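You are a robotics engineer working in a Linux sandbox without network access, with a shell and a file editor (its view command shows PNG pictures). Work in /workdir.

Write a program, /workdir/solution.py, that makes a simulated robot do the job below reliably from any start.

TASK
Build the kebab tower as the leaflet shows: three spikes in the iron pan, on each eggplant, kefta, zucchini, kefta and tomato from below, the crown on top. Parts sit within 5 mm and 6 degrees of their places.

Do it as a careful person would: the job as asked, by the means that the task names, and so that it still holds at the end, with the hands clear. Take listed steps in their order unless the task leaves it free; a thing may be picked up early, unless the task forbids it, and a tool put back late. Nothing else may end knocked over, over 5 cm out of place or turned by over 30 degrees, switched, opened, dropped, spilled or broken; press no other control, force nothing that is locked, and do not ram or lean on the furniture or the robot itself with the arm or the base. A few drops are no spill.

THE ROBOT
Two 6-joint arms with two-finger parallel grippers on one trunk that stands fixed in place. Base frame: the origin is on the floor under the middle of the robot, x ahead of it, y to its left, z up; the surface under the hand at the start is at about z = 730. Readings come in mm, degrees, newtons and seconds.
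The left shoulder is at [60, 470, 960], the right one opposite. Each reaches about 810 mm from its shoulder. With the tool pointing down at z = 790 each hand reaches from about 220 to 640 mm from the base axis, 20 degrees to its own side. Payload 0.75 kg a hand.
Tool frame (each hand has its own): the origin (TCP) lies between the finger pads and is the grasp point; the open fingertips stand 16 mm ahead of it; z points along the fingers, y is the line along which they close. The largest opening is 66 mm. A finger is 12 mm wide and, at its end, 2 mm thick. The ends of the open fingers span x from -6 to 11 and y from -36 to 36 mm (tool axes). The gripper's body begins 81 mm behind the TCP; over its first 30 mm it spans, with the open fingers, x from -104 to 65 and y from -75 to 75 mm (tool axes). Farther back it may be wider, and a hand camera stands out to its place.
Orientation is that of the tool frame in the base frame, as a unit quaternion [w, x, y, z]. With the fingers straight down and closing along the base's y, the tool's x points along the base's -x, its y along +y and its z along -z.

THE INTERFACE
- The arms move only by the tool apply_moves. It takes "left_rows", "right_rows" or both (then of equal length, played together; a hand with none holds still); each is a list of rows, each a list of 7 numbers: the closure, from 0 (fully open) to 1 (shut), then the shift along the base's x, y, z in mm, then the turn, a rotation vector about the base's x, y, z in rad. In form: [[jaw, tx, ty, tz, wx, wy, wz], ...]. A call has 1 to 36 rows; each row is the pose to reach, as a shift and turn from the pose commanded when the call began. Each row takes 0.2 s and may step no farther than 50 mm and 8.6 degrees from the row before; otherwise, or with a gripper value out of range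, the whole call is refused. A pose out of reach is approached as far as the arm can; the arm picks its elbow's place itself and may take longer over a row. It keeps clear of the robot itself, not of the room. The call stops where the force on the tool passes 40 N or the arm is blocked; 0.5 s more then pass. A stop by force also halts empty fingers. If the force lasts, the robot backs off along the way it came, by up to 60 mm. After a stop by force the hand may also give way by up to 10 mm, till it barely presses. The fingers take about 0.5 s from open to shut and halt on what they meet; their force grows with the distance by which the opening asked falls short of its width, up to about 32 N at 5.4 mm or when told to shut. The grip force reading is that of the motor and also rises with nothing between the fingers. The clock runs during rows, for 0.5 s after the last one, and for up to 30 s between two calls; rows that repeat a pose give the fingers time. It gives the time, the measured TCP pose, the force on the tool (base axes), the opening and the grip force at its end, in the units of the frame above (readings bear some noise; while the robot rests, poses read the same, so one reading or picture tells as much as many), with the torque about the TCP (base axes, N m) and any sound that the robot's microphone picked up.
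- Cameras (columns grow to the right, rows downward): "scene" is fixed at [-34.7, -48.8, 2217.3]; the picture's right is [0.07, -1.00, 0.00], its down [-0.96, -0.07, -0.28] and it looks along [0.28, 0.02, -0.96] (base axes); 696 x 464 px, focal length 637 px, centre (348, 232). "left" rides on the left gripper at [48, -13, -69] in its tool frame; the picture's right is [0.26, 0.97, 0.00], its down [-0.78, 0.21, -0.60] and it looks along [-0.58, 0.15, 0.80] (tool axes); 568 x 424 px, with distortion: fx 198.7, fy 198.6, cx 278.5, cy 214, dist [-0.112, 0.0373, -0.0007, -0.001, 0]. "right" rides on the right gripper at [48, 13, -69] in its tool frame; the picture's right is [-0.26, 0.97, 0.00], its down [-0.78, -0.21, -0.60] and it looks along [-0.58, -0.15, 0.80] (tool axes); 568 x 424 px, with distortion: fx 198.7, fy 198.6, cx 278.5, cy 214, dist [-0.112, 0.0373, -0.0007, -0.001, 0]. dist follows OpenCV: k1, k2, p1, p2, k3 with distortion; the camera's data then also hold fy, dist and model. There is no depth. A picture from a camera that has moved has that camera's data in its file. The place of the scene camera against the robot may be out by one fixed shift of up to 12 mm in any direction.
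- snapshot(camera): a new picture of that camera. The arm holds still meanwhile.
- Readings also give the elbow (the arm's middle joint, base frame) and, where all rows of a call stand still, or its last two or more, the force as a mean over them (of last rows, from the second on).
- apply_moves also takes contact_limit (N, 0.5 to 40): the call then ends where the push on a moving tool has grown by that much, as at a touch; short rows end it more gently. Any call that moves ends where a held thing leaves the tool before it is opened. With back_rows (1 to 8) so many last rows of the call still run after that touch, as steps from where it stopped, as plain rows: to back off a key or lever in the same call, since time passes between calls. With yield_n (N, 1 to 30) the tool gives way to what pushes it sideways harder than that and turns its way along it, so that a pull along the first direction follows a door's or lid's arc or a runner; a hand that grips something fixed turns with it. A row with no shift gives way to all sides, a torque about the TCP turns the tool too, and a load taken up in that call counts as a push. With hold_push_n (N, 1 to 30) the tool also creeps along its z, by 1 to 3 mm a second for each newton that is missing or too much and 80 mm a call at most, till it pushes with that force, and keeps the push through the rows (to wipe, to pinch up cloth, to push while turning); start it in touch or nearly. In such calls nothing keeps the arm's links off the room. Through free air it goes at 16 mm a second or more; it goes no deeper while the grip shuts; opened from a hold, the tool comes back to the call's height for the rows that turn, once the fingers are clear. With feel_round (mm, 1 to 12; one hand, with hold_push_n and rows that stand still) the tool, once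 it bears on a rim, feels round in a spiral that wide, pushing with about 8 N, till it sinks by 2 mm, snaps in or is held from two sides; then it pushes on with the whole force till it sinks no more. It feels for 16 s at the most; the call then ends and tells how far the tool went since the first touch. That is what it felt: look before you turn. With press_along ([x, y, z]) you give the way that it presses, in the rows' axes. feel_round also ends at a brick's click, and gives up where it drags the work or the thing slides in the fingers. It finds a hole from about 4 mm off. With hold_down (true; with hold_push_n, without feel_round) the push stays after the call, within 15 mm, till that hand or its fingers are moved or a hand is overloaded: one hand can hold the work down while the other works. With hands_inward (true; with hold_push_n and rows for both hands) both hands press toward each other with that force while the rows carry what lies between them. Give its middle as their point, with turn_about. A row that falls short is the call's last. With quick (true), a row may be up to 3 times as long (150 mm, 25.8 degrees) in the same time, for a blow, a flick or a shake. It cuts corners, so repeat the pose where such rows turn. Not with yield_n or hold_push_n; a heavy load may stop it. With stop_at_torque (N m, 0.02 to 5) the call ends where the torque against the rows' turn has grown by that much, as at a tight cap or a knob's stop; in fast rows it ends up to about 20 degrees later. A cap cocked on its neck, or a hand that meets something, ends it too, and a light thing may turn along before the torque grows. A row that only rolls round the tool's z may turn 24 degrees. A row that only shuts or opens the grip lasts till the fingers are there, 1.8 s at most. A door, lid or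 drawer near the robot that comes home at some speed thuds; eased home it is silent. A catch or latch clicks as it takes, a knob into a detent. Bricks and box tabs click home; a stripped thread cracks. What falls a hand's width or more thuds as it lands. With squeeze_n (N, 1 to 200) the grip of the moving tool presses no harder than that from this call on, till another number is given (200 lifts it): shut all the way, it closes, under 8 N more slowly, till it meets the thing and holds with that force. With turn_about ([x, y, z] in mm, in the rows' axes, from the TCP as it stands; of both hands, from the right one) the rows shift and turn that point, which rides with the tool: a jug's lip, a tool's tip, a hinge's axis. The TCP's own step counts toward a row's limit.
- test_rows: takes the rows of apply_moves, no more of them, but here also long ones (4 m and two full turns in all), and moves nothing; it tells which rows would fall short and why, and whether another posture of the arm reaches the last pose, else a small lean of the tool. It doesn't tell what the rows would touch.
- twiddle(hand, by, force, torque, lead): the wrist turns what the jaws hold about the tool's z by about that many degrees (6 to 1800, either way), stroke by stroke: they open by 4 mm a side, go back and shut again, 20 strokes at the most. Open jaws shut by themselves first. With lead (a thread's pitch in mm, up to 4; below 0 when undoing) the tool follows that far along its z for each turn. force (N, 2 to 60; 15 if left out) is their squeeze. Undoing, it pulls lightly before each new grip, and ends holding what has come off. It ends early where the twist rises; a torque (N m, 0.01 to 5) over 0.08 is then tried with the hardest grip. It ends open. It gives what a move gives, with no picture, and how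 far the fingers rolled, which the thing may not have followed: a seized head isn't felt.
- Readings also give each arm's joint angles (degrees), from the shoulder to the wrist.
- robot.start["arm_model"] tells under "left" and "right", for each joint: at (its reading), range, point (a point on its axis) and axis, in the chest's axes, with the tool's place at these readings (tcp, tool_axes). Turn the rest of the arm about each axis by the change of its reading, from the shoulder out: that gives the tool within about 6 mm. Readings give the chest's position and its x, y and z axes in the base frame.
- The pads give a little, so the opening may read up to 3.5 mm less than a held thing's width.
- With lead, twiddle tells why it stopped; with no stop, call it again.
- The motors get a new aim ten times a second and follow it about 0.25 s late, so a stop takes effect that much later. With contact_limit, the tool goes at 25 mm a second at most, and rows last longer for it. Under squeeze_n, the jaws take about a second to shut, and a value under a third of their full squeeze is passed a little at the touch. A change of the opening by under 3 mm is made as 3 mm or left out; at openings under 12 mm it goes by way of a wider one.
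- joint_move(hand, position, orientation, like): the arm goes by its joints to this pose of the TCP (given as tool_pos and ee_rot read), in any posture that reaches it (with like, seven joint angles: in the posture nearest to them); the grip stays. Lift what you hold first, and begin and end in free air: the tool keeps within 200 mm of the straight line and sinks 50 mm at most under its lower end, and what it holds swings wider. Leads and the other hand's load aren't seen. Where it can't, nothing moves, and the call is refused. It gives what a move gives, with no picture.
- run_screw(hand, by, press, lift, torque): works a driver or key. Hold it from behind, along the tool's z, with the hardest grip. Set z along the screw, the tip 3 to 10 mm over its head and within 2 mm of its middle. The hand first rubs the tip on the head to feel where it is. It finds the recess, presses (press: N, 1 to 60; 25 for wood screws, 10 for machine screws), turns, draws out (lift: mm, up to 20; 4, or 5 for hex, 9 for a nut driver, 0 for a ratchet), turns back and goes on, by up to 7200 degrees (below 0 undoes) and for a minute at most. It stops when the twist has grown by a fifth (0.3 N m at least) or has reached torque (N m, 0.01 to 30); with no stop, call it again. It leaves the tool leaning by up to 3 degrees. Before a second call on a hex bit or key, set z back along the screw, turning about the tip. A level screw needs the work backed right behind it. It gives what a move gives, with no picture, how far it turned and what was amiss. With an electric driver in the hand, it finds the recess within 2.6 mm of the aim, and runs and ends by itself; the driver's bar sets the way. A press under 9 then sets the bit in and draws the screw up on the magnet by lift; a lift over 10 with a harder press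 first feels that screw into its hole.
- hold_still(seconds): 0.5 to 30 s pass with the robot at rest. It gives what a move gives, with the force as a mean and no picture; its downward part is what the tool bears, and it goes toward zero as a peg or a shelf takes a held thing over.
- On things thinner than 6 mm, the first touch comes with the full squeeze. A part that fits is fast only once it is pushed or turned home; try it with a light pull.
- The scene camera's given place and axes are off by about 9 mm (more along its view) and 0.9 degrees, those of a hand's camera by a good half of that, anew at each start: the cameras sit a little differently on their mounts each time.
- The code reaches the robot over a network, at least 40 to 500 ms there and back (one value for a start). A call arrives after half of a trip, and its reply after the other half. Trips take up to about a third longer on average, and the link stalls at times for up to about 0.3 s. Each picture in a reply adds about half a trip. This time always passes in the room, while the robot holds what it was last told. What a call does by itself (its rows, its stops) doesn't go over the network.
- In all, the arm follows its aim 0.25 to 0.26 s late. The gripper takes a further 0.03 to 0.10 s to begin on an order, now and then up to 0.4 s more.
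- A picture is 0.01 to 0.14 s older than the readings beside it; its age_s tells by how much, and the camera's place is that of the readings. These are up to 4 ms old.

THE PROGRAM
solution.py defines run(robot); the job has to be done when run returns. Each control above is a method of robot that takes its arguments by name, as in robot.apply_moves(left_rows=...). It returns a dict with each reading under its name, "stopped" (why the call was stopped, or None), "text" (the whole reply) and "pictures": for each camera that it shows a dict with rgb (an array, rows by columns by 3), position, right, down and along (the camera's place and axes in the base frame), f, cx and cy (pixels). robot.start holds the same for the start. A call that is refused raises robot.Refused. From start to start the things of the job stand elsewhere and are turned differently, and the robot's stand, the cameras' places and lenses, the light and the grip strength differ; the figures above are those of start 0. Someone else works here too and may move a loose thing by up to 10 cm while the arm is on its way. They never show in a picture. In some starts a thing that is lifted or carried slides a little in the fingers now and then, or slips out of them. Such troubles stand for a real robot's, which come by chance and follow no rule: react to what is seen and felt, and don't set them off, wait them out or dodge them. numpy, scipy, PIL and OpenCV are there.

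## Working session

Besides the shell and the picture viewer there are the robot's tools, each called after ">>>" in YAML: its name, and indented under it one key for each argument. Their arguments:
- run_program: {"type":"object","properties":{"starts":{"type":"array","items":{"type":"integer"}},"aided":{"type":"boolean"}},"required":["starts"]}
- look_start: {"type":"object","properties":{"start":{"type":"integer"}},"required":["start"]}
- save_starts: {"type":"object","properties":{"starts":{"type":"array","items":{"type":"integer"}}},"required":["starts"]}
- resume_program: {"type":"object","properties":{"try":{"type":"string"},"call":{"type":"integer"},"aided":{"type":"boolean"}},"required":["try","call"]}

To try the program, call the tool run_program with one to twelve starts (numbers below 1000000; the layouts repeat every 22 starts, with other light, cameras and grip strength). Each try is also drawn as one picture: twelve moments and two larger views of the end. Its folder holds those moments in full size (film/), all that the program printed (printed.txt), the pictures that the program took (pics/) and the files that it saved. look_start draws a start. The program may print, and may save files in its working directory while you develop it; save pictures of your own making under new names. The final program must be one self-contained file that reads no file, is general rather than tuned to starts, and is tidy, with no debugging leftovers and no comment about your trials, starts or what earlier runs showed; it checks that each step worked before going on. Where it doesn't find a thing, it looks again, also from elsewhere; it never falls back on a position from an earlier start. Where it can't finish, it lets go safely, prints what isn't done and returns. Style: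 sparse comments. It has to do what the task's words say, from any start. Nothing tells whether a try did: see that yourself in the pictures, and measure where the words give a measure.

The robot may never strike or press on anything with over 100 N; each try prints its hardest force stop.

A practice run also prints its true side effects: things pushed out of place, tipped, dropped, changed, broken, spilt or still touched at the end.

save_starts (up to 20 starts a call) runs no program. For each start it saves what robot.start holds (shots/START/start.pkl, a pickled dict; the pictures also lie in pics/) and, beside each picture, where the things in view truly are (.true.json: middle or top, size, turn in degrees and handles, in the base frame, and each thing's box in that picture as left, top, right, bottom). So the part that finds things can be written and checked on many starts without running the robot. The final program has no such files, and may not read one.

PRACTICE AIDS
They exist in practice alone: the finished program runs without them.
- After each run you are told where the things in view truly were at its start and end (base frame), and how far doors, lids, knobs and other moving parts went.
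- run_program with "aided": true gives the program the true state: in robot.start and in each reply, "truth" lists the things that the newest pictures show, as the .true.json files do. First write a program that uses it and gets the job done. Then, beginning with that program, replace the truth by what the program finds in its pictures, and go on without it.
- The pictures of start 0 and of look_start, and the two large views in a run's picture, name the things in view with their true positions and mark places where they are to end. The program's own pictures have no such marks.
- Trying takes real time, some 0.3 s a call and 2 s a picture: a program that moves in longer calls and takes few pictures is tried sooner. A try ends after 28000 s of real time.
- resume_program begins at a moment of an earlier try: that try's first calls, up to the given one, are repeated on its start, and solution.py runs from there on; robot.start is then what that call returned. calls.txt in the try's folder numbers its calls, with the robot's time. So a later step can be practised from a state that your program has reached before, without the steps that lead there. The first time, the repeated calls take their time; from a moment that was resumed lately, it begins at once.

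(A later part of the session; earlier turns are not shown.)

```bash
cd /workdir && cat src/d_find.py
```

```text
# ---------------------------------------------------------------- finding things on the table

AREA = (np.arange(215, 800, 2.0), np.arange(-660, 520, 2.0))
MAP = grid(*AREA).reshape(len(AREA[0]), len(AREA[1]), 2)


class Plan:
    """A view laid flat on a level plane, in colours relative to the table's wood."""

    def __init__(self, view, height):
        self.X = np.dstack([MAP, np.full(MAP.shape[:2], TABLE + height)])
        coarse = self.X[::2, ::2].reshape(-1, 3)
        seen = view.clear(coarse) & (unit(view.C - coarse)[:, 2] > 0.35)
        self.seen = np.kron(seen.reshape(self.X[::2, ::2].shape[:2]), np.ones((2, 2)))[:MAP.shape[0], :MAP.shape[1]]
        self.seen = self.seen.astype(np.float32)
        self.red, self.yellow, self.light = cv2.split(sample(view.tint, view.project(self.X)) - wood(view))

    def grey(self):
        return np.exp(-((self.red + 0.18) / 0.16) ** 2 - ((self.yellow + 0.28) / 0.17) ** 2)

    def mean(self, values, inner, outer):
        reach = span(outer, 2)
        r = np.hypot(*np.meshgrid(reach, reach))
        kernel = ((r >= inner) & (r <= outer)).astype(np.float32)
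        share = cv2.filter2D(self.seen, -1, kernel / kernel.sum())
        return cv2.filter2D((values * self.seen).astype(np.float32), -1, kernel / kernel.sum()) / (share + 0.1) * 1.1

    def peaks(self, score, least, apart):
        top = (score == ndimage.maximum_filter(score, int(apart) | 1)) & (score > least) & (self.seen > 0)
        return self.X[top][np.argsort(-score[top])]


def wood(view):
    X = grid(np.arange(250, 800, 8), np.arange(-600, 600, 8), [TABLE])
    tints = sample(view.tint, view.project(X[view.sees(X)]))
    woody = (tints[:, 0] > 0.08) & (tints[:, 0] < 0.36) & (tints[:, 1] > 0.22) & (tints[:, 1] < 0.55) & (tints[:, 2] > 3.5)
    return np.median(tints[woody], 0) if woody.sum() > 60 else np.array([0.21, 0.33, 4.6], np.float32)


def likeness(red, yellow, light):
    """For each food, 0..1: how much these tints, taken relative to wood, are those of its flesh or skin."""
    def like(own_red, own_yellow, red_spread, yellow_spread):
        return np.exp(-((red - own_red) / red_spread) ** 2 - ((yellow - own_yellow) / yellow_spread) ** 2)

    return {
        "eggplant": np.maximum(like(-0.13, -0.08, 0.07, 0.13), (light < -0.4) * like(0.1, -0.52, 0.22, 0.25)),
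        "zucchini": np.maximum(like(-0.23, -0.01, 0.07, 0.14), (red < -0.15) * (yellow > np.maximum(red + 0.25, -0.15))),
        "kefta": like(0.3, -0.12, 0.19, 0.15) * (light > -1.2),
        "tomato": np.clip((red - 0.4) / 0.2, 0, 1) * (yellow > -0.3),
    }


def looks_right(views, food, others=(), least=0.24):
    """Whether the colours are this food's in at least half of the views that show it."""
    X = food.at(np.vstack([food.solids[0].points * k for k in (0.35, 0.6, 0.85)]))
    votes = []
    for view in views:
        seen = X[view.clear(X, others)]
        if len(seen) >= 20:
            shares = {kind: mark.mean() for kind, mark in likeness(*(sample(view.tint, view.project(seen)) - wood(view)).T).items()}
            votes.append(shares[food.kind] >= max(least, *shares.values()))
    return 2 * sum(votes) >= max(len(votes), 1)


def food_marks(view):
    plan, found = Plan(view, 14), []
    for kind, mark in likeness(plan.red, plan.yellow, plan.light).items():
        radius = FOOD[kind][0]
        score = plan.mean(mark, 0, 0.85 * radius) - plan.mean(mark, 1.5 * radius, 2 * radius)
        found += [(kind, X) for X in plan.peaks(score, 0.25, 21)[:12]]
    return found


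def fit_food(views, food, reach, others=(), thorough=True):
    """Fits food that lies flat, leans on something or stands on its rim, and scores the fit."""
    radius, half = FOOD[food.kind]
    leans = [UP] + [spin(a) @ [0.28, 0, 0.96] for a in range(0, 360, 60)]
    rims = [spin(a) @ [1, 0, 0] for a in range(0, 180, 30)]
    sight, fits = views[0].C - food.p, []
    for axes in ([food.axis], leans, rims)[:3 if thorough else 1]:
        for axis in axes:
            rise = (radius - half) * (int(abs(axis[2]) < 0.5) - int(food.lean > 60))
            fresh = Body(food.kind, food.p + sight * rise / max(sight[2], 0.4 * norm(sight)), leaning(axis))
            seek(views, fresh, slides(reach, reach / 7), others)
            fresh.score = settle(views, fresh, doubt(5, 3, 7, 7), others)
            fresh.R = leaning(fresh.axis * np.copysign(1, fresh.axis @ (food.axis if fresh.lean > 60 else UP)))
            fits.append((fresh.score - 0.04 * (fresh.lean > 30) - 0.02 * (len(fits) > 0), fresh))
        if max(score for score, _ in fits) > 0.86:
            break
    return max(fits, key=lambda fit: fit[0])[1]


def find_food(view, near=None, known=(), thorough=True):
    fits = []
    for kind, X in food_marks(view):
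        if (near is None or gap(X, near) < 140) and all(gap(X, body.p) > 20 for body in known):
            food = fit_food([view], Body(kind, X), 10, known, False)
            if looks_right([view], food, known):
                fits.append(fit_food([view], food, 10, known) if thorough and 0.25 < food.score < 0.86 else food)
    found = []
    for food in sorted(fits, key=lambda food: -food.score):
        if food.score > 0.55 and looks_right([view], food, known) and all(gap(food.p, other.p) > 30 for other in found):
            found.append(food)
    return found


def slides(half, step):
    return grid(span(half, step), span(half, step), [0], [0], [0], [0])


def swung(body, pivot, shifts, turns):
    """Steps that shift a body and then turn it about a pivot."""
    lever = body.p - pivot
    return np.c_[(rot(turns) @ (lever + shifts)[..., None])[..., 0] - lever, turns]


def agreement(views, body, others=()):
    """The mean support in the better half of the views that show the body. A spike's collar counts as much as its rod."""
    if body.solids is SHAPES["spike"]:
        return np.mean([agreement(views, Body("spike", body.p, body.R, part), others) for part in (body.solids[:1], body.solids[1:3])])
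    scores = sorted(filter(None, (support(view, body, others) for view in views)))
    return np.mean(scores[len(scores) // 2:]) if scores else 0.0


def settle(views, body, freedom, others=(), reaches=(5, 4, 3, 2, 2)):
    """Fits a body to views that need not quite agree, and scores the fit."""
    views = [copy(view) for view in views]
    refine(views, [(body, freedom)], others, [(view, doubt(1, 1, 0.2, 0.2)) for view in views[1:]], reaches)
    return agreement(views, body, others)


def nearest(views, point, count=4):
    return sorted((v for v in views if v.clear(point[None])[0]), key=lambda v: norm(v.C - point))[:count]


def blobs(views, height, mark, inner, outer, least):
    """Places where the views agree on a round patch with a different surround."""
    total, count = 0, 0.3
    for view in views:
        plan = Plan(view, height)
        close = plan.seen * np.minimum(1, (300 / norm(plan.X - view.C, axis=-1)) ** 4)
        total, count = total + close * (plan.mean(mark(plan), 0, inner) - plan.mean(mark(plan), *outer)), count + close
    plan.seen = count - 0.3
    return plan.peaks(total / count, least, inner * 1.5)


def find_pan(views, least=0.6):
    fits = []
    for X in blobs(views, 20, lambda plan: plan.grey() * (plan.light < -0.15), 85, (104, 124), 0.2)[:3]:
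        pan, seeing = Body("pan", X - 20 * UP, solids=SHAPES["pan"][:1]), nearest(views, X)
        seek(seeing, pan, slides(21, 1.5))
        refine(seeing, [(pan, doubt(10, 2, 2, 0))])
        fits.append((agreement(seeing, pan), pan))
    score, pan = max(fits, key=lambda fit: fit[0], default=(0, None))
    return pan if score > least else None


def turn_pan(views, pan):
    """Turns the pan so that its sockets lie on the dark holes in the views."""
    yaws, score = np.arange(0, 120, 0.5), 0
    holes = about(2, np.radians(yaws))[:, None] @ (CORNERS + (SOCKET - 1.5) * UP)[..., None]
    rim = np.array([spin(a) @ [7, 0, 1.5] for a in range(0, 360, 30)])
    for view in views:
        here = Body("pan", pan.p, solids=SHAPES["pan"][:1])
        refine([view], [(here, doubt(4, 2, 0.5, 0))])
        X = here.p + holes[..., 0]
        dip = np.percentile(sample(view.tint, view.project(X[..., None, :] + rim))[..., 2], 25, axis=-1)
        dip -= sample(view.tint, view.project(X))[..., 2]
        score = score + (np.clip(dip, -0.1, 0.5) * view.clear(X.reshape(-1, 3)).reshape(dip.shape)).sum(1)
    return Body("pan", [*pan.p[:2], TABLE], spin(yaws[np.argmax(ndimage.gaussian_filter1d(score, 2, mode="wrap"))]))


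def find_spikes(views):
    """Spikes that stand in the rack."""
    found = []
    for X in blobs(views, COLLAR + 4, Plan.grey, 10, (15, 22), 0.12)[:12]:
        spike, seeing = Body("spike", X - COLLAR * UP), nearest(views, X, 3)
        rack = [Body("rack", [*X[:2], TABLE])]
        seek(seeing, spike, slides(7, 0.7), rack)
        spike.score = settle(seeing, spike, doubt(5, 1, 1, 0), rack, (3, 2, 2))
        if spike.score > 0.65 and all(gap(spike.p, other.p) > 30 for other in found):
            found.append(spike)
    return sorted(found, key=lambda spike: -spike.score)[:3]


def changes(old, new, X):
    """0..1 for each point of a map: how surely the new view shows something there that the old one does not."""
    before, after = (sample(view.tint, view.project(X)) for view in (old, new))
    excess = np.maximum(after - cv2.dilate(before, None), cv2.erode(before, None) - after)
    return np.minimum(norm(np.maximum(excess, 0) * [10, 10, 3], axis=-1), 1)


def new_lines(earlier, views, count=6):
    """Middles and directions of thin and low things that have turned up since the earlier views from the same places."""
    def strength(ends):
        return ndimage.map_coordinates(volume, np.c_[np.linspace(*ends, len(cells)), cell + np.outer(cells, way[:2])].T, order=1).sum()

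    heights, total, weight = np.arange(4, 47, 6), 0, 0.3
    for old, view in zip(earlier, views):
        plan = Plan(view, 0)
        close = plan.seen * np.minimum(1, (350 / norm(plan.X - view.C, axis=-1)) ** 4)
        total, weight = total + close * np.array([changes(old, view, plan.X + h * UP) for h in heights]), weight + close
    volume, cells, yaws, scores = (total / weight).astype(np.float32), np.arange(-43, 44), range(0, 180, 2), []
    for yaw in yaws:
        along, across = np.abs(grid(2 * cells, 2 * cells, [0]) @ spin(yaw)).T[:2].reshape(2, len(cells), -1)
        rod, flanks = (along < 80) & (across < 2), (along < 80) & (np.abs(across - 14) < 2)
        scores.append(cv2.filter2D(volume.max(0), -1, rod / rod.sum() - 0.7 * flanks / flanks.sum()))
    scores = np.array(scores)
    peaks = np.argwhere(scores == ndimage.maximum_filter(scores, (15, 25, 25), mode=("wrap", "nearest", "nearest")))
    for turn, *cell in sorted(peaks, key=lambda peak: -scores[tuple(peak)])[:count]:
        way = spin(yaws[turn])[:, 0]
        ends = np.interp(max(grid(*[np.arange(0, len(heights) - 0.9, 0.5)] * 2), key=strength), range(len(heights)), heights)
        yield np.r_[MAP[tuple(cell)], TABLE + ends.mean()], unit(SPIKE * way + (ends[1] - ends[0]) * UP)


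def find_fallen_spike(earlier, views, others=()):
    fits = [fit_lying_spike(nearest(views, middle, 5), Body("spike", middle - SPIKE / 2 * way, leaning(way)), others)
            for middle, way in new_lines(earlier, views)]
    note("fallen", [(f.at([0, 0, 86]).round(), round(f.score, 2)) for f in sorted(fits, key=lambda f: -f.score)[:4]])  # dev
    return max((spike for spike in fits if spike.score > 0.48), key=lambda spike: spike.score, default=None)


def fit_lying_spike(views, guess, others=()):
    """Lays the rod on its edges, then looks for the collar near both of its ends."""
    rod, moves, fits = Body("spike", guess.p, guess.R, guess.solids[:1]), grid(span(6, 1), np.radians(span(3, 0.75))), []
    seek(views, rod, swung(rod, rod.at(SPIKE / 2 * UP), moves[:, :1] * np.cross(UP, rod.axis), moves[:, 1:] * UP), others, 0.003)
    settle(views, rod, doubt(1, 1, 1, 1), others, (3, 2, 2))
    for end, R in ((rod.p, rod.R), (rod.at(SPIKE * UP), rod.R * [1, -1, -1])):
        collar = Body("spike", end, R, guess.solids[1:])
        seek(views, collar, np.outer(span(36, 1), [*collar.axis, 0, 0, 0]), others, 0.002)
        spike = Body("spike", collar.p, R)
        spike.score = settle(views, spike, doubt(1, 1, 1, 1), others, (3, 2, 2))
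        fits.append(spike)
    return max(fits, key=lambda spike: spike.score)


def find_in_hand(view, load, hand):
    """Where a held part is, which may have slid or swung between the fingers, and how well that fits."""
    axes, pad, thin, fits = hand[:3, :3].T, hand[:3] @ [*PAD, 1], load.kind == "spike", []
    for drop, reach in [(0, 2), *((drop, 6) for drop in range(0, SLIDE.get(load.kind, 0) + 15, 9)), (0, 12)]:
        fresh = load.copy(pose(-drop * (load.axis if thin else UP)))
        if thin:
            moves = grid(span(reach, reach / 8), span(2, 0.5), span(30 * (reach == 12), 3))
            shifts, turns = moves[:, :1] * load.axis, moves[:, 1:] @ [np.cross(load.axis, axes[1]), axes[1]]
        else:
            moves = grid(span(reach, reach / 4), span(reach, reach / 4), span(2 * reach, reach / 2))
            shifts, turns = moves[:, :2] @ axes[::2], moves[:, 2:] * axes[1]
        seek([view], fresh, swung(fresh, pad, shifts, np.radians(turns)), penalty=0.003 if thin else 0.01)
        freedom = doubt(0.15, 0.15, 0.15, 0.15) if thin else doubt(2, 2, 3, 2 * (load.kind == "crown"))
        fits.append((settle([view], fresh, freedom) - reach / 100 - (fresh.distance(pad + 4 * axes[2]) > 10), fresh))
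        if fits[0][0] > (0.85 if thin else 0.72):
            break
    note("  stages", len(fits))  # dev
    return max(fits, key=lambda fit: fit[0])


def find_crown(views):
    fits = []
    for X in blobs(views, KNOB - 4, lambda plan: plan.grey() * (plan.light < -0.4), 12, (22, 34), 0.12)[:6]:
        seeing = nearest(views, X, 3)
        for yaw in range(0, 120, 10):
            crown = Body("crown", [*X[:2], TABLE], spin(yaw))
            fits.append((seek(seeing, crown, slides(12, 2)), crown, seeing))
    fits = sorted(fits, key=lambda fit: -fit[0])[:3]
    for _, crown, seeing in fits:
        refine(seeing, [(crown, doubt(5, 1.5, 1, 8))])
        crown.score = agreement(seeing, crown)
    return max((crown for _, crown, _ in fits if crown.score > 0.5), key=lambda crown: crown.score, default=None)


def find_fixtures(views, pan):
    """Maps of the ground's height, with the boards and the other kit, and of the distance to the leaflet and the wall."""
    plans = [Plan(view, BOARD) for view in views]
    weights = [plan.seen * np.minimum(1, (300 / norm(plan.X - view.C, axis=-1)) ** 4) for plan, view in zip(plans, views)]

    def patch(mark, where, least):
        share = sum(w * mark(plan) for w, plan in zip(weights, plans)) / (sum(weights) + 0.02)
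        joined = cv2.morphologyEx((share > least).astype(np.uint8), cv2.MORPH_CLOSE, np.ones((7, 7), np.uint8))
        patches, count = ndimage.label(ndimage.binary_opening(joined & where, iterations=3))
        largest = (patches == np.bincount(patches.ravel(), minlength=2)[1:].argmax() + 1).astype(np.uint8)
        return cv2.findNonZero(largest) if count else np.zeros((1, 1, 2), np.int32)

    (x, y), boards = np.moveaxis(MAP, -1, 0), np.zeros(MAP.shape[:2], np.uint8)
    tall = (y < -650).astype(np.uint8)
    behind = (x > max(pan.p[0] + 100, 630)) & (np.abs(y - pan.p[1]) < 330)
    cv2.fillConvexPoly(tall, cv2.convexHull(patch(lambda p: p.yellow < -0.17, behind, 0.8)), 1)
    for mark in (lambda p: (p.red < -0.08) & (np.abs(p.yellow + 0.35) < 0.15) & (p.light > -0.1), lambda p: (p.red < -0.3) & (p.yellow < -0.52)):
        corners = cv2.boxPoints(cv2.minAreaRect(patch(mark, (x < 660) & (tall == 0), 0.5)))
        cv2.fillConvexPoly(boards, corners.round().astype(int), 1)
    kit = y > y[boards > 0].max(initial=pan.p[1] + 340) + 90
    return TABLE + np.where(kit, 30, BOARD * ndimage.maximum_filter(boards, 5)), 2 * ndimage.distance_transform_edt(tall == 0)


def on_map(values, X):
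    cell = np.clip(((X[..., :2] - MAP[0, 0]) / 2).round().astype(int), 0, np.array(MAP.shape[:2]) - 1)
    return values[cell[..., 0], cell[..., 1]]
```

```bash
cd /workdir && cat src/e_arm.py src/f_calib.py src/g_plan.py
```

```text
# ---------------------------------------------------------------- arms

SHOULDERS = {"left": np.array([60.0, 470, 960]), "right": np.array([60.0, -470, 960])}
UPPER_ARM, FOREARM, HAND = np.array([59.55, 0, 300]), 300.0, 199.7
LOWEST, HIGHEST = np.radians([[-120, -70, 22, -160, 10, -168], [120, 69.2, 163, 160, 115, 168]])
WIDEST = 66.0


class Trouble(Exception):
    pass


def about(axis, angle):
    i, j = (axis + 1) % 3, (axis + 2) % 3
    R = np.zeros(np.shape(angle) + (3, 3))
    R[..., axis, axis] = 1
    R[..., i, i] = R[..., j, j] = np.cos(angle)
    R[..., j, i], R[..., i, j] = np.sin(angle), -np.sin(angle)
    return R


def facing(azimuth, tilt):
    """Tool axes for fingers that lean from straight down toward the azimuth, with the camera below them."""
    return about(2, np.radians(azimuth)) @ about(1, np.radians(180 - np.asarray(tilt)))


def links(side, q):
    upper = about(2, q[..., 0]) @ about(1, q[..., 1])
    lower = upper @ about(1, q[..., 2])
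    R = lower @ about(2, q[..., 3]) @ about(1, q[..., 4]) @ about(2, q[..., 5])
    elbow = SHOULDERS[side] + upper @ UPPER_ARM
    wrist = elbow + FOREARM * lower[..., 2]
    return pose(wrist + HAND * R[..., 2], R), wrist, elbow


def joints(side, T):
    d = T[..., :3, 3] - HAND * T[..., :3, 2] - SHOULDERS[side]
    upper, kink = norm(UPPER_ARM), np.arctan2(UPPER_ARM[0], UPPER_ARM[2])
    bend = np.arccos(np.clip(((d * d).sum(-1) - upper ** 2 - FOREARM ** 2) / (2 * upper * FOREARM), -1, 1))
    q1, q3 = np.arctan2(d[..., 1], d[..., 0]), bend + kink
    q2 = np.arctan2(norm(d[..., :2], axis=-1), d[..., 2]) - np.arctan2(FOREARM * np.sin(bend), upper + FOREARM * np.cos(bend)) - kink
    W = about(1, -q2 - q3) @ about(2, -q1) @ T[..., :3, :3]
    q4, q6 = np.arctan2(W[..., 1, 2], W[..., 0, 2]), np.arctan2(W[..., 2, 1], -W[..., 2, 0])
    return np.stack([q1, q2, q3, q4, np.arccos(np.clip(W[..., 2, 2], -1, 1)), q6], -1)


def eased(steps):
    return (1 - np.cos(np.linspace(0, np.pi, steps + 1)[1:])) / 2


class Arm:
    """Poses here are true ones: readings corrected by the errors that the cameras reveal."""

    def __init__(self, robot, side):
        self.robot, self.side = robot, side
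        self.offsets, self.tool = np.zeros(6), np.eye(4)
        self.closure, self.load, self.hold, self.origin = 0.0, None, None, None
        self.read(robot.start)
        self.mount = inv(self.pose) @ View(robot.start["pictures"][side]).pose
        self.command, self.synced = self.q - self.give(self.q)[0], False

    def read(self, reply):
        w, x, y, z = reply[self.side + "_ee_rot"]
        self.q = joints(self.side, pose(reply[self.side + "_tool_pos"], Rotation.from_quat([x, y, z, w]).as_matrix()))
        self.width, self.angles = reply[self.side + "_grip_width"], reply[self.side + "_joint angles"]
        self.reply = reply  # dev
        if self.load:
            self.load.pose = self.pose @ self.hold

    @property
    def pose(self):
        return self.place(self.q)

    def place(self, q):
        return links(self.side, q + self.offsets)[0] @ self.tool

    def solve(self, T):
        return joints(self.side, T @ inv(self.tool)) - self.offsets

    def look(self):
        view = View(self.robot.snapshot(camera=self.side)["pictures"][self.side])
        view.arm, view.q, view.width = self, self.q, self.width
        view.number = count()  # dev
        return self.set_up(view)

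    def set_up(self, view):
        T = self.place(view.q)
        view.pose, view.screens = T @ self.mount, [Body("hand", T[:3, 3], T[:3, :3], finger_bulk(view.width), 1.5)]
        return view

    def give(self, q):
        """How far the soft joints sag under the arm's weight, and how far friction makes them trail."""
        T, wrist, elbow = links(self.side, q)
        outward, forearm = about(2, q[..., 0])[..., 0], unit(wrist - elbow)
        a, b, c = (((far - near) * outward).sum(-1) / 300 for near, far in ((SHOULDERS[self.side], elbow), (elbow, wrist), (wrist, T[..., :3, 3])))
        weight, none = np.cross(T[..., :3, 2], -UP), 0 * a
        sag = np.stack([none, 0.15 + 0.99 * a + 0.42 * b + 0.09 * c, 0.51 * b + 0.33 * c - 0.06, 0.38 * (weight * forearm).sum(-1),
                        0.23 * (weight * unit(np.cross(forearm, T[..., :3, 2]))).sum(-1), none], -1)
        return np.radians(sag), np.radians([0.11, 0.16, 0.32, 0.12, 0.18, 0.15] + np.abs(sag) * [0, 0.57, 0.14, 0, 0, 0])

    def sync(self):
        """Gives the arm an absolute aim, since rows count from an aim that no reading tells."""
        self.command = self.q - self.give(self.q)[0]
        T = links(self.side, self.command)[0]
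        x, y, z, w = Rotation.from_matrix(T[:3, :3]).as_quat()
        with suppress(self.robot.Refused):
            self.read(self.robot.joint_move(hand=self.side, position=T[:3, 3].tolist(), orientation=[w, x, y, z], like=list(self.angles)))
            self.synced = True

    def play(self, path):
        """Runs through joint positions, leading each joint by its sag and friction."""
        for part in np.array_split(path, -(-len(path) // 35)):
            ways, (sag, friction) = np.diff([self.q, *part], axis=0), self.give(part)
            commands = part - sag + friction * np.sign(ways) * (np.abs(ways) > 2e-5)
            T, origin = links(self.side, np.vstack([commands, commands[-1]]))[0], links(self.side, self.command)[0]
            rows = np.c_[np.full(len(T), self.closure), T[:, :3, 3] - origin[:3, 3], turn_of(T[:, :3, :3] @ origin[:3, :3].T)]
            try:
                reply = self.robot.apply_moves(**{self.side + "_rows": rows.tolist()})
            except self.robot.Refused as refusal:
                self.synced = False
                raise Trouble(f"the {self.side} arm refused a move") from refusal
            self.read(reply)
            trace("play", side=self.side, q=self.q, goal=part[-1], command=commands[-1], way=ways[-3:].sum(0), total=ways.sum(0), text=reply["text"], load=self.load and self.load.kind)  # dev
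            self.command = commands[-1]
            off = norm(self.pose[:3, 3] - self.place(part[-1])[:3, 3])
            if reply["stopped"] or off > 25 or "out of reach" in reply["text"]:
                note("STOPPED", self.side, reply["stopped"], off, [l for l in reply["text"].splitlines() if not l.startswith(("time", "left_", "right_", "chest"))])  # dev
                self.command, self.synced = self.q - self.give(self.q)[0], False
            if reply["stopped"] or off > 25:
                raise Trouble(f"the {self.side} arm stopped short ({reply['stopped']})")

    def sweep(self, start, goal):
        """Joint positions for a smooth move that is straight in the joints."""
        T = self.place(np.linspace(start, goal, 12))
        length = norm(np.diff(T[:, :3, 3], axis=0), axis=1).max() * 11
        turn = norm(turn_of(T[1:, :3, :3] @ T[:-1, :3, :3].transpose(0, 2, 1)), axis=1).max() * 11
        steps = int(max(length / 25, np.degrees(turn) / 4.5, np.degrees(np.abs(goal - start).max()) / 6)) + 2
        return start + np.outer(eased(steps), goal - start)

    def line(self, start, goal, pace):
        """Joint positions for a smooth move that is straight in space."""
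        shift, turn = goal[:3, 3] - start[:3, 3], turn_of(goal[:3, :3] @ start[:3, :3].T)
        share = eased(int(max(norm(shift) / pace, np.degrees(norm(turn)) / 2.5)) + 2)[:, None]
        return self.solve(pose(start[:3, 3] + share * shift, rot(share * turn) @ start[:3, :3]))

    def glide(self, *goals, pace=12):
        if not self.synced:
            self.sync()
        self.play(np.vstack([self.line(start, goal, pace) for start, goal in zip([self.pose, *goals], goals)]))

    def poise(self, goal, beyond=None):
        """Comes down to a near pose with a run-up that makes the big joints slide, and goes on straight beyond it."""
        if not self.synced:
            self.sync()
        end = self.solve(goal)
        start = end - np.radians([0, 0.8, 0.8, 0, 0, 0])
        onward = [] if beyond is None else [self.line(goal, beyond, 4)]
        self.play(np.vstack([self.sweep(self.q, start), start + np.outer(eased(4), end - start), *onward]))

    def take(self, part):
        """Notes how a part sits in the hand: the jaws centre it, and they line a rod up."""
        T, held = inv(self.pose) @ part.pose, GRIP_HEIGHT.get(part.kind, 0) * UP
        R = rot(np.cross(T[:3, 2], unit(T[:3, 2] * [1, part.kind != "spike", 1]))) @ T[:3, :3]
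        self.load, self.hold, self.origin = part, pose(T[:3] @ [*held, 1] * [1, 0, 1] - R @ held, R), part.pose

    def grips(self, kind):
        return max(2, GRIP_WIDTH[kind] - 5) < self.width < GRIP_WIDTH[kind] + 2

    def set_jaws(self, opening):
        """The jaws go to this opening with the next move."""
        self.closure = float(np.clip(1 - opening / WIDEST, 0, 1))

    def grip(self, opening, squeeze=200):
        self.set_jaws(opening)
        rows = [[self.closure, 0, 0, 0, 0, 0, 0]] * (5 if opening == 0 else 2)
        self.read(self.robot.apply_moves(**{self.side + "_rows": rows}, squeeze_n=squeeze))
# ---------------------------------------------------------------- calibration

USUAL_ERRORS = np.array([0, 0, 0, 0, 0, 0, -0.8, -0.3, -1.9, 0, -0.46, 0])
ERROR_SPREAD = np.array([1.5, 1, 1, 3, 1.2, 2.5, 1, 1, 1, 0.3, 0.3, 0.3])


def fit_mount(arm, views):
    """Places the camera on the hand by the fingers that it sees."""
    for view in views:
        view.pose, view.screens = arm.mount, []
    fingers = Body("fingers", np.zeros(3), solids=finger_edges(views[0].width))
    seek(views[::2], fingers, grid(span(18, 1.5), span(12, 1), span(22, 2), [0], [0], [0]))
    refine(views, [(fingers, doubt(5, 5, 0.3, 0.3))])
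    arm.mount = inv(fingers.pose) @ arm.mount


def calibrate(arms, views):
    """Fits the arms' errors so that all views agree on where things lie."""
    def apply(x):
        for arm, errors in zip(arms, USUAL_ERRORS + ERROR_SPREAD * x[:24].reshape(2, 12)):
            arm.offsets, arm.tool = np.radians(errors[:6]), pose(errors[6:9], rot(np.radians(errors[9:])))
        return np.array([view.arm.place(view.q) @ view.arm.mount for view in views])

    def ground(x):
        T = apply(x)[seen_in]
        way = (T[:, :3, :3] @ rays[..., None])[..., 0]
        return T[:, :3, 3] + way * ((level - T[:, 2, 3]) / np.minimum(way[:, 2], -0.1))[:, None]

    def misses(x):
        T, marks = apply(x)[seen_in], x[24:].reshape(-1, 3)
        off = unit(((marks[label] - T[:, :3, 3])[:, None] @ T[:, :3, :3])[:, 0]) - rays
        return np.r_[350 * off[label >= 0].ravel(), x[:24], (marks[:, 2] - level[first]) / np.where(kinds[first] == "pan", 1, 4)]

    x = np.zeros(24)
    for spreads in ((45, 30, 20, 12, 8), (8,)):
        apply(x)
        sightings = []
        for k, view in enumerate(views):
            pan = find_pan([view.arm.set_up(view)])
            sightings += [(k, food.kind, food.p, FOOD[food.kind][1] + 3) for food in find_food(view, thorough=False)]
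            sightings += [(k, "pan", pan.at([0, 0, 20]), 20)] if pan else []
        if len(sightings) < 20:
            raise Trouble("the cameras show too little of the table")
        seen_in, kinds, places, level = map(np.array, zip(*sightings))
        rays, level = np.array([unit((p - views[k].C) @ views[k].R) for k, p in zip(seen_in, places)]), level + TABLE
        far = np.array([max(1, norm(p - views[k].C) / 300) ** 2 for k, p in zip(seen_in, places)])
        i, j = np.nonzero((kinds[:, None] == kinds) & (seen_in[:, None] < seen_in))
        for spread in np.repeat(spreads, 2):
            scale = np.hypot(far[i], far[j])[:, None] * spread
            X = ground(x)
            weight = np.exp(-((X[i] - X[j]) ** 2).sum(1, keepdims=True) / np.minimum(scale, 50) ** 2) / scale
            x = least_squares(lambda x: np.r_[(weight * np.subtract(*ground(x)[[i, j]])).ravel() * 3, x], x[:24], max_nfev=6).x
        X, label, first = ground(x), np.full(len(kinds), -1), []
        for k in np.argsort(far):
            group = (label < 0) & (kinds == kinds[k]) & (norm(X - X[k], axis=1) < np.minimum(10 + 8 * far, 35))
            if label[k] < 0 and group.sum() > 1:
                label[group] = len(first)
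                first.append(k)
        fit = least_squares(misses, np.r_[x, X[first].ravel()], loss="soft_l1", max_nfev=25)
        x = fit.x[:24]
        note("calibration", len(sightings), "sightings", (label >= 0).sum(), "used", len(first), "marks", np.median(np.abs(fit.fun[:-24 - len(first)])))  # dev
    apply(x)
    for view in views:
        view.arm.set_up(view)
    note("errors", USUAL_ERRORS + ERROR_SPREAD * x.reshape(2, 12))  # dev
# ---------------------------------------------------------------- planning

FINGER_BALLS = np.array([(2.5, 1, 14.5, 2), (8.5, 1, 14.5, 2), (1, 3.5, 5, 4), (8, 4, 5, 4), (-2, 7, -8, 6), (9, 7, -8, 6),
                         (-6, 11, -22, 8), (10, 11, -22, 8), (-12, 16, -42, 12), (13, 16, -42, 12), (-10, 17, -64, 13), (10, 17, -64, 13)])
PALM_BALLS = np.vstack([grid([-11, 9], span(60, 20), [-87], [17]), grid([-88, -62], [-10, 10], [-112], [22]),
                        [(36, 0, -84, 15), (-35, 0, -122, 30), (0, 0, -130, 42), (0, 0, -170, 40), (0, 0, -200, 42)]])
AZIMUTHS, TILTS = np.arange(0, 360, 6), np.arange(-10, 71, 5)
CROSSWISE = np.r_[-110:-69:10, 70:111:10]
TURNS = facing(AZIMUTHS[:, None], TILTS)
HOVER = {"spike": 105.0}
STAND = (186.0, 833.0)  # front and top of the space that the robot keeps free round its own stand
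NEVER = 1e4


def raised(T, heights):
    return pose(np.multiply.outer(heights, UP)).reshape(np.shape(heights) + (1,) * (T.ndim - 2) + (4, 4)) @ T


def balls(arm, Q, opening, load=None):
    """Centres and radii of balls that cover the hand, its load and the forearm."""
    fingers = FINGER_BALLS + [0, opening / 2, 0, 0]
    local = np.vstack([fingers, fingers * [1, -1, 1, 1], PALM_BALLS, [*arm.mount[:3, 3] - 6 * arm.mount[:3, 2], 14]])
    if load:
        points = np.vstack([solid.points[::7] for solid in load.solids if solid.facing is None])
        local = np.vstack([local, np.c_[points @ arm.hold[:3, :3].T + arm.hold[:3, 3], np.full(len(points), 3)]])
    T, (_, wrist, elbow) = arm.place(Q), links(arm.side, Q + arm.offsets)
    forearm = wrist[..., None, :] + np.linspace(0.2, 1, 5)[:, None] * (elbow - wrist)[..., None, :]
    X = np.concatenate([local[:, :3] @ np.swapaxes(T[..., :3, :3], -1, -2) + T[..., None, :3, 3], forearm], -2)
    return X, np.r_[local[:, 3], np.full(5, 40)]


def strain(Q):
    room = np.degrees(np.minimum(Q - LOWEST, HIGHEST - Q))
    cost = (np.exp(-np.abs(room) / 8) * [3, 4, 4, 3, 6, 3]).sum(-1) + 1.2 * (Q[..., 3] ** 2 + Q[..., 5] ** 2)
    return np.where(room.min(-1) < 0, NEVER, cost + 40 * np.exp(-np.abs(room[..., 2]) / 9) + 12 * np.exp(-np.abs(room).min(-1) / 2))


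def crowding(clearance):
    return np.where(clearance < 2, NEVER, 40 * np.exp(-np.maximum(clearance, 0) / 5))


class Scene:
    """What stands on the table, and where the hands can go."""

    def __init__(self):
        self.ground, self.wall = np.full(MAP.shape[:2], TABLE), np.full(MAP.shape[:2], 1e3)
        self.loose, self.pan, self.stacks, self.tried = [], None, [[], [], [], []], []
        self.columns, self.rack = [Body("column", shoulder) for shoulder in SHOULDERS.values()], []

    @property
    def tower(self):
        return sum(self.stacks, [])

    @property
    def bodies(self):
        return [*self.loose, *self.tower, *filter(None, [self.pan])]

    @property
    def obstacles(self):
        sockets = [Body("socket", self.pan.at(corner)) for corner in CORNERS] if self.pan else []
        return self.bodies + self.columns + self.rack + sockets

    def clearance(self, arm, Q, opening, skip=(), load=None, beside=None):
        X, r = balls(arm, Q, opening, load)
        room = np.minimum(X[..., 2] - on_map(self.ground, X) + 12 * (r < 7), on_map(self.wall, X))
        room = np.minimum(room, np.maximum(490 - X[..., 1], X[..., 2] - TABLE - np.clip(X[..., 1] - 490, 40, 160)))
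        room = np.minimum(room, np.hypot(np.maximum(X[..., 0] - STAND[0], 0), np.maximum(X[..., 2] - STAND[1], 0)))
        for body in self.obstacles:
            if body not in skip and body is not load:
                near = (np.abs(X[..., 0] - body.p[0]) < 190) & (np.abs(X[..., 1] - body.p[1]) < 190)
                room[near] = np.minimum(room[near], body.distance(X[near]))
        if beside:
            for centre, radius in zip(*beside):
                room = np.minimum(room, np.sqrt(((X - centre) ** 2).sum(-1)) - radius - 8)
        return (room - r).min(-1)

    def rate(self, arm, T, opening, skip=(), beside=None, margin=0):
        """The cost of each pose of the hand."""
        Q = arm.solve(T)
        cost = strain(Q)
        able = cost < NEVER
        cost[able] += crowding(self.clearance(arm, Q[able], opening, skip, beside=beside) - margin)
        return cost

    def grasps(self, body, turns=TURNS, grounded=True):
        """Poses of the hand on a body, and how far each lies above the best grip so as to clear the ground."""
        R, far = body.R @ turns, min(gap(body.p, shoulder) for shoulder in SHOULDERS.values())
        p = body.at(UP * GRIP_HEIGHT.get(body.kind, 0)) - R @ (PAD + UP * np.clip((far - 705) / 4, 0, 6))
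        reach = GRIP_WIDTH[body.kind] / 2
        tips = p[..., None, :] + grid([-1, 11], [-reach - 9, -reach, reach, reach + 9], [16]) @ np.swapaxes(R, -1, -2)
        rise = np.maximum(on_map(self.ground, tips) + 2.5 - tips[..., 2], 0).max(-1) * grounded
        return pose(p + rise[..., None] * UP, R), rise

    def rate_pick(self, arm, body, skip=(), turns=TURNS):
        T, rise = self.grasps(body, turns)
        cost = self.rate(arm, raised(T, HOVER.get(body.kind, 50) * np.array([0, 0.5, 1])), GRIP_WIDTH[body.kind] + 14, [body, *skip])
        tried = sum(30 * np.exp(-((T[..., :3, :3] - R) ** 2).sum((-1, -2)) / 0.3) for p, R in self.tried if gap(p, body.p) < 25)
        return cost.max(0) + np.where(rise > (8 if body.kind == "spike" else 12), NEVER, 0.08 * rise ** 2) + tried

    def rate_fit(self, arm, T, seat):
        """The cost of lowering a part to its seat with these poses of the hand, and the height at which to let go."""
        heights = np.linspace(seat.above, min(seat.slack, 5), 2 + int(seat.above / 13))
        cost = self.rate(arm, raised(T, heights), GRIP_WIDTH[seat.kind] + 10)
        fall = np.where(heights <= seat.slack, 0.15 * heights + 0.5 * np.maximum(heights - 66, 0), NEVER)
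        cost = np.maximum.accumulate(cost) + fall.reshape((-1,) + (1,) * (T.ndim - 2))
        return cost.min(0), heights[cost.argmin(0)]

    def rate_jobs(self, arms, bodies, seats, skip=(), tilts=TILTS):
        """The cost of taking each body to each seat, by arm, body, seat and the hand's azimuth and tilt on the body."""
        def rate_seat(arm, seat):
            copies = symmetry(seat.kind)
            cost = self.rate_fit(arm, self.grasps(seat, turns, seat.ground)[0], seat)[0]
            return np.tile(cost.reshape(copies, -1, len(tilts)).min(0), (copies, 1))

        turns = facing(AZIMUTHS[:, None], tilts)
        picks = np.array([[self.rate_pick(arm, body, skip, turns) for body in bodies] for arm in arms])
        fits = np.array([[rate_seat(arm, seat) for seat in seats] for arm in arms])
        return picks[:, :, None] + fits[:, None] + 0.012 * (tilts - 35) ** 2 * (tilts is TILTS)

    def spots(self, kind, centre, count):
        """Free and level places to lay a part on, near a centre where possible."""
        thin, found = kind == "spike", []
        radius, bottom = (14, -7) if thin else BULK[kind][0][:2]
        X = grid(np.arange(340, 660, 20), np.arange(-500, 421, 20), [TABLE + 15])
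        for axis in [unit(spin(a) @ [1, 0, -0.07]) for a in range(0, 360, 45)] if thin else [UP]:
            covered = X[:, None] + np.outer(span(SPIKE / 2 * thin, 17), axis)
            levels = on_map(self.ground, covered[:, :, None] + grid(*[span(radius + 8, radius + 8)] * 2, [0])).reshape(len(X), -1)
            rooms = [body.distance(covered) for body in self.obstacles] + [on_map(self.wall, covered), norm(covered - self.pan.p, axis=-1) - 96]
            room = np.min(rooms, (0, 2)) - radius
            merit = np.where((np.ptp(levels, axis=1) == 0) & (room > 14), np.minimum(room, 45) - norm((X - centre)[:, :2], axis=1) / 8, -NEVER)
            for _ in range(2 if thin else count):
                best = merit.argmax()
                if merit[best] > -NEVER:
                    p = np.r_[X[best, :2], levels[best, 0] - bottom] - SPIKE / 2 * thin * axis
                    found.append(Seat(kind, p, leaning(axis), 40, ground=True))
                    merit[norm(X - X[best], axis=1) < 50] = -NEVER
        return found

    def route(self, arm, goal, beside):
        """Joint positions to pass on the way to a pose."""
        def leg(a, b):
            if (a.tobytes(), b.tobytes()) not in known:
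                length = norm(arm.place(a)[:3, 3] - arm.place(b)[:3, 3]) + 60 * norm(a - b)
                room = self.clearance(arm, np.linspace(a, b, 2 + int(length / 12)), arm.width, load=arm.load, beside=beside)
                known[a.tobytes(), b.tobytes()] = length / 10 + (8 * np.exp(-np.maximum(room, 0) / 7) + NEVER * (room < least)).sum()
            return known[a.tobytes(), b.tobytes()]

        def around(q, shifts):
            return [q] + [near for near in arm.solve(pose(shifts) @ arm.place(q)) if strain(near) < NEVER and leg(q, near) < NEVER]

        end, known = arm.solve(goal), {}
        least = min(7, self.clearance(arm, np.array([arm.q, end]), arm.width, load=arm.load, beside=beside).min() - 2)
        upward, aside = grid([0], [0], [35, 80, 130, 190, 250]), grid([-90, -40, 0], [-80, 0, 80], [15, 70, 150])
        for shifts, middle in ((upward, []), (aside, []), (aside, [arm.solve(raised(rest_pose(arm), 60))])):
            routes = [[arm.q, a, *middle, b, end] for a in around(arm.q, shifts) for b in around(end, shifts)]
            costs = [sum(map(leg, route, route[1:])) for route in routes]
            if min(costs) < NEVER:
                return routes[np.argmin(costs)]

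    def lookout(self, arm, point, worker, path, skip):
        """A pose from which the arm's camera sees a point from the side of the working hand."""
        beside = [np.concatenate(part) for part in zip(*(balls(worker, q, WIDEST) for q in path))]
        R, distance = TURNS[:, ::2, None], np.array([180, 220, 270, 340])
        ray = R @ (arm.mount[:3, :3] @ unit(np.array([0, -0.18, 1])))
        eye = point - distance[:, None] * ray
        T = pose(eye - R @ arm.mount[:3, 3], R)
        cost = self.rate(arm, T, WIDEST, beside=beside, margin=12) + 0.04 * distance
        own = point - (worker.place(path[0]) @ worker.mount)[:3, 3]
        cost = cost + 30 * (unit(ray[..., :2]) @ unit(own[:2])) ** 2 + 25 * (ray[..., 2] + 0.5) ** 2
        sight = point - np.arange(30, 170, 10)[:, None] * ray[..., None, :]
        for body in self.bodies:
            if body not in skip and body is not worker.load:
                cost = cost + 6 * np.exp(-np.maximum(body.distance(sight).min(-1), 0) / 12)
        if cost.min() >= NEVER:
            raise Trouble("the other hand has no place to watch from")
        return T[np.unravel_index(cost.argmin(), cost.shape)]


class Seat(Body):
    """Where a part is to end: it is lined up so far above, and may be let go at most slack above."""

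    def __init__(self, kind, p, R, above, slack=0.0, ground=False):
        super().__init__(kind, p, R)
        self.above, self.slack, self.ground = above, slack, ground


def symmetry(kind):
    return 3 if kind == "crown" else len(AZIMUTHS)


def outlook(arm, x, y, z, turn, tilt):
    side = np.sign(SHOULDERS[arm.side][1])
    p = np.array([x, side * y, z], float)
    return pose(p, facing(bearing(p - SHOULDERS[arm.side]) + side * turn, tilt))


def rest_pose(arm):
    return outlook(arm, 330, 380, 980, 0, 0)
```

```bash
cd /workdir && sed -n 1,270p src/h_job.py
```

```text
# ---------------------------------------------------------------- the job

OUTLOOKS = np.array([(340, 450, 950, 10, -14), (420, 370, 950, 30, 5), (340, 270, 950, -25, -14), (310, 80, 950, 5, -8),
                     (400, 80, 960, 30, 35), (430, 170, 960, -30, 35), (520, 420, 960, -30, 25)])
SQUEEZE, LIFT = {"spike": 25, "crown": 25}, {"spike": 90}
CROWN_DEPTH, GAP, ENTRY = 12.0, 7.0, 9.0
AWKWARD, RELAY_COST, ATTEMPTS = 42, 80, 10


class Stuck(Trouble):
    """What is known of the table allows no next step."""


def cheapest(cost):
    return np.unravel_index(cost.argmin(), cost.shape)


class Cook:
    def __init__(self, robot):
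        self.arms, self.scene = [Arm(robot, side) for side in SHOULDERS], Scene()
        self.first_views, self.dice = [], np.random.default_rng(0)

    def other(self, arm):
        return self.arms[arm is self.arms[0]]

    # ---- moving

    def travel(self, arm, goal):
        other = self.other(arm)
        beside = balls(other, other.q, other.width, other.load)
        clash = self.scene.clearance(arm, arm.solve(raised(goal, np.array([0, -40]))), WIDEST, self.scene.bodies, beside=beside)[0] < 10
        if not other.load and (clash or not self.scene.route(arm, goal, beside)):
            self.drive(other, rest_pose(other))
        self.drive(arm, goal)

    def drive(self, arm, goal):
        other = self.other(arm)
        route = self.scene.route(arm, goal, balls(other, other.q, other.width, other.load))
        if not route:
            raise Stuck(f"there is no free way for the {arm.side} arm")
        legs = [arm.sweep(a, b) for a, b in zip(route, route[1:]) if norm(a - b) > 1e-4]
        if not arm.synced:
            arm.sync()
        if legs:
            arm.play(np.vstack(legs))

    def rest(self):
        for arm in self.arms:
            self.travel(arm, rest_pose(arm))

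    # ---- knowing what lies where

    def tour(self, spread=0):
        """Views of the whole table from the empty hands."""
        views = []
        self.rest()
        for arm in self.arms:
            if not arm.load:
                arm.set_jaws(WIDEST)
                for place in OUTLOOKS + spread * self.dice.uniform(-1, 1, OUTLOOKS.shape) * [30, 40, 0, 25, 6]:
                    if strain(arm.solve(outlook(arm, *place))) < NEVER:
                        self.travel(arm, outlook(arm, *place))
                        views.append(arm.look())
                self.travel(arm, rest_pose(arm))
        return views

    def survey(self, spread):
        scene, views = self.scene, self.tour(spread)
        for arm in self.arms:
            fit_mount(arm, [view for view in views if view.arm is arm])
        calibrate(self.arms, views)
        self.locate_pan(views)
        scene.ground, scene.wall = find_fixtures(views, scene.pan)
        self.notice(views)
        self.first_views = views
        trace("scene", ground=scene.ground, wall=scene.wall, arms=[(a.offsets, a.tool, a.mount) for a in self.arms])  # dev
        show("survey", views, scene.bodies)  # dev

    def locate_pan(self, views):
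        """Finds the pan, and with it what has been built on it."""
        scene = self.scene
        if scene.tower and agreement(nearest(views, scene.pan.at(60 * UP)), scene.pan, scene.tower) > 0.5:
            return
        pan = find_pan(views, 0.5 if scene.tower else 0.6)
        if pan is None:
            raise Stuck("the pan is not to be seen")
        seeing = nearest(views, pan.at(60 * UP), 6)
        if scene.tower:
            def moved(yaw):
                return pose(np.r_[pan.p[:2], scene.pan.p[2]], spin(yaw) @ scene.pan.R) @ inv(scene.pan.pose)

            def merit(yaw):
                tower = [body.copy(moved(yaw)) for body in scene.tower]
                return sum(agreement(seeing[:3], body, tower) for body in tower) - abs(yaw) / 400

            shift = moved(max(range(-60, 61, 2), key=merit))
            for body in [*scene.tower, scene.pan]:
                body.pose = shift @ body.pose
        else:
            scene.pan = turn_pan(seeing, pan)
            refine(seeing, [(scene.pan, doubt(2, 1, 0, 2))])
        note("found pan", scene.pan.p, bearing(scene.pan.R[:, 0]))  # dev

    def missing(self):
        known = [body.kind for body in self.scene.bodies + [arm.load for arm in self.arms if arm.load]]
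        return [kind for kind, count in NEEDED.items() if known.count(kind) < count]

    def screened(self, view):
        """The view without what the tower hides."""
        view = copy(view)
        view.screens = view.screens + [Body(part.kind, part.p, part.R, margin=4) for part in self.scene.tower]
        return view

    def notice(self, views, near=None):
        """Adds the loose things in these views that are not known yet."""
        def unknown(body):
            return all(gap(body.p, other.p) > 30 for other in scene.loose)

        scene, views = self.scene, [self.screened(view) for view in views]
        count = len(scene.loose)  # dev
        for thorough in (False, True)[len(views) == 1:]:
            sightings = [(norm(food.p - view.C), view, food) for view in views for food in find_food(view, near, scene.loose, thorough)]
            for distance, view, food in sorted(sightings, key=lambda sighting: sighting[0]):
                if distance < 480 and unknown(food):
                    seeing = nearest(views, food.p, 3) or [view]
                    food = fit_food(seeing, food, 4, scene.loose)
                    if food.score > 0.62 and unknown(food) and looks_right(seeing, food, scene.loose):
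                        scene.loose.append(food)
            if not set(FOOD) & set(self.missing()):
                break
        if "spike" in self.missing():
            spikes = [spike for spike in find_spikes(views) if unknown(spike) and gap(spike.p, scene.pan.p) > 100]
            scene.loose += spikes
            scene.rack += [Body("rack", [*spike.p[:2], TABLE]) for spike in spikes]
        if "crown" in self.missing():
            scene.loose += filter(None, [find_crown(views)])
        for body in scene.loose[count:]:  # dev
            note("found", body.kind, body.p, "lean", body.lean, "score", body.score)  # dev

    def look_for_fallen_spike(self):
        views = []
        for arm in self.arms:
            arm.set_jaws(WIDEST)
            for earlier in self.first_views:
                if earlier.arm is arm:
                    self.travel(arm, arm.place(earlier.q))
                    views.append(self.screened(arm.look()))
            self.travel(arm, rest_pose(arm))
        spike = find_fallen_spike(self.first_views, views, self.scene.bodies)
        show("fallen", views, [spike] if spike else [])  # dev
        self.scene.loose += filter(None, [spike])

    def confirm(self, view, body, reach):
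        """Measures a loose thing anew. False if it is not where it was."""
        others, fresh = [other for other in self.scene.bodies + self.scene.rack if other is not body], body.copy()
        if len(outline(view, body, others)[0]) < 20:
            return False
        if body.kind in FOOD:
            fresh = fit_food([view], body, reach, others)
        elif body.lean > 45:
            fresh = fit_lying_spike([view], body, others)
        else:
            seek([view], fresh, slides(reach, reach / 8), others)
            refine([view], [(fresh, doubt(3, 1, 0.6, 3 * (body.kind == "crown")))], others)
        score = support(view, fresh, others)
        note("  confirm", body.kind, fresh.p - body.p, "lean", fresh.lean, "score", score)  # dev
        show("confirm", [view], [fresh])  # dev
        if score < 0.58 or body.kind in FOOD and score < 0.8 and not looks_right([view], fresh, others):
            return False
        body.pose = fresh.pose
        return True

    def find_again(self, arm, part, reach):
        view = arm.look()
        if self.confirm(view, part, reach):
            return view
        self.scene.loose.remove(part)
        if part.kind in FOOD:
            self.notice([view])
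        raise Trouble(f"the {part.kind} is not where it was")

    # ---- taking and laying down

    def fetch(self, kind, sockets):
        """Takes a part of this kind in a hand that can bring it to the first of the sockets."""
        scene, seats = self.scene, [self.seat(kind, k) for k in sockets]
        parts = [body for body in scene.loose if body.kind == kind]
        parts = [part for part in parts if kind == "spike" and part.lean > 45] or parts
        if not parts:
            raise Stuck(f"no {kind} is to be seen")
        for part in parts:
            if kind in FOOD and part.lean > 60:
                sides = [Body(kind, part.p, leaning(way * part.axis)) for way in (1, -1)]
                part.R = min(sides, key=lambda side: scene.rate_jobs(self.arms, [side], seats[:1], [part]).min()).R
        for bearable in (AWKWARD, NEVER, NEVER):
            cost = scene.rate_jobs(self.arms, parts, seats)
            least = cost.min((0, 3, 4))
            chosen, served = linear_sum_assignment(np.minimum(least, RELAY_COST + 0.01 * np.minimum(least, 1000)))
            best = chosen[served == 0][0] if 0 in served else 0
            if least[best, 0] >= NEVER:
                best = least[:, 0].argmin()
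            note("FETCH", kind, sockets[0], parts[best].p, "costs", least.T.ravel())  # dev
            if least[best, 0] >= NEVER:
                self.pass_on(parts, seats[0])
            elif least[best, 0] < bearable or not self.pass_on([parts[best]], seats[0], limit=0.75 * least[best, 0]):
                arm, *turn = cheapest(cost[:, best, 0])
                self.pick(self.arms[arm], parts[best], TURNS[tuple(turn)])
                return self.arms[arm]
        raise Stuck(f"no hand can bring the {kind} to its place")

    def pass_on(self, parts, seat=None, future=None, limit=NEVER):
        """Lays a part where a hand can take it that reaches the seat, or that has room beside the future tower."""
        scene, kind = self.scene, parts[0].kind
        spots, tilts = scene.spots(kind, np.array([380, 0, 0]), 10), CROSSWISE if kind == "spike" else TILTS
        if not spots:
            return False
        if seat:
            onward = scene.rate_jobs(self.arms, spots, [seat]).min((0, 2, 3, 4))[:, None, None]
        else:
            onward = np.array([min(future.rate_pick(arm, spot).min() for arm in self.arms) for spot in spots])[:, None, None]
        cost = scene.rate_jobs(self.arms, parts, spots, tilts=tilts)
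        cost = np.where(np.maximum(cost, onward) < limit, cost + onward, NEVER)
        if cost.min() >= NEVER:
            return False
        arm, part, spot, azimuth, tilt = cheapest(cost)
        note("RELAY", arm, parts[part].p, spots[spot].p, cost.min())  # dev
        self.pick(self.arms[arm], parts[part], facing(AZIMUTHS[azimuth], tilts[tilt]))
        self.lay_down(self.arms[arm], spots[spot])
        return True

    def pick(self, arm, part, turn):
        scene, width, hover = self.scene, GRIP_WIDTH[part.kind], HOVER.get(part.kind, 50)
        note("  pick", arm.side, "heading", bearing((part.R @ turn)[:, 2]), "tilt", np.degrees(np.arccos(-turn[2, 2])), "rise", scene.grasps(part, turn)[1])  # dev
        scene.tried.append((part.p, part.R @ turn))
        arm.set_jaws(WIDEST)
        self.travel(arm, raised(scene.grasps(part, turn)[0], hover))
        view = self.find_again(arm, part, 10)
        for other in scene.loose:
            if other is not part and gap(other.p, part.p) < 100:
                self.confirm(view, other, 6)
        self.notice([view], part.p)
        goal = scene.grasps(part, turn)[0]
        if scene.rate(arm, goal[None], width + 14, [part], margin=-3)[0] >= NEVER or norm(turn_of((inv(goal) @ arm.pose)[:3, :3])) > 0.6:
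            raise Trouble(f"this grip does not suit the {part.kind} as it lies")
        arm.set_jaws(width + 14)
        arm.glide(raised(goal, 0.7 * hover), raised(goal, 10))
        self.find_again(arm, part, 4)
        if norm(turn_of((inv(scene.grasps(part, turn)[0]) @ goal)[:3, :3])) > 0.6:
            raise Trouble(f"this grip does not suit the {part.kind} as it lies")
        for within, higher in ((2.5, 0), (3.5, 1.5), (4.5, 4.5)):
            goal = raised(scene.grasps(part, turn)[0], higher)
            arm.poise(goal)
            if norm(goal[:3, 3] - arm.pose[:3, 3]) < within:
                break
        else:
            raise Trouble(f"the hand does not get down to the {part.kind}")
        arm.grip(0, SQUEEZE.get(part.kind, 5))
        note("  gripped", arm.width, "of", width, "miss", (inv(goal) @ arm.pose)[:3, 3], arm.reply[arm.side + "_grip_force"])  # dev
        if not arm.grips(part.kind):
            arm.grip(width + 14)
            arm.glide(raised(arm.pose, hover))
            raise Trouble(f"the {part.kind} was not gripped")
        scene.loose.remove(part)
        arm.take(part)
        level = part.p[2] + LIFT.get(part.kind, 45)
        for _ in range(3):
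            if level - part.p[2] > 12:
                arm.glide(raised(arm.pose, level - part.p[2]), pace=8)
                self.follow_load(arm, arm.look())
```

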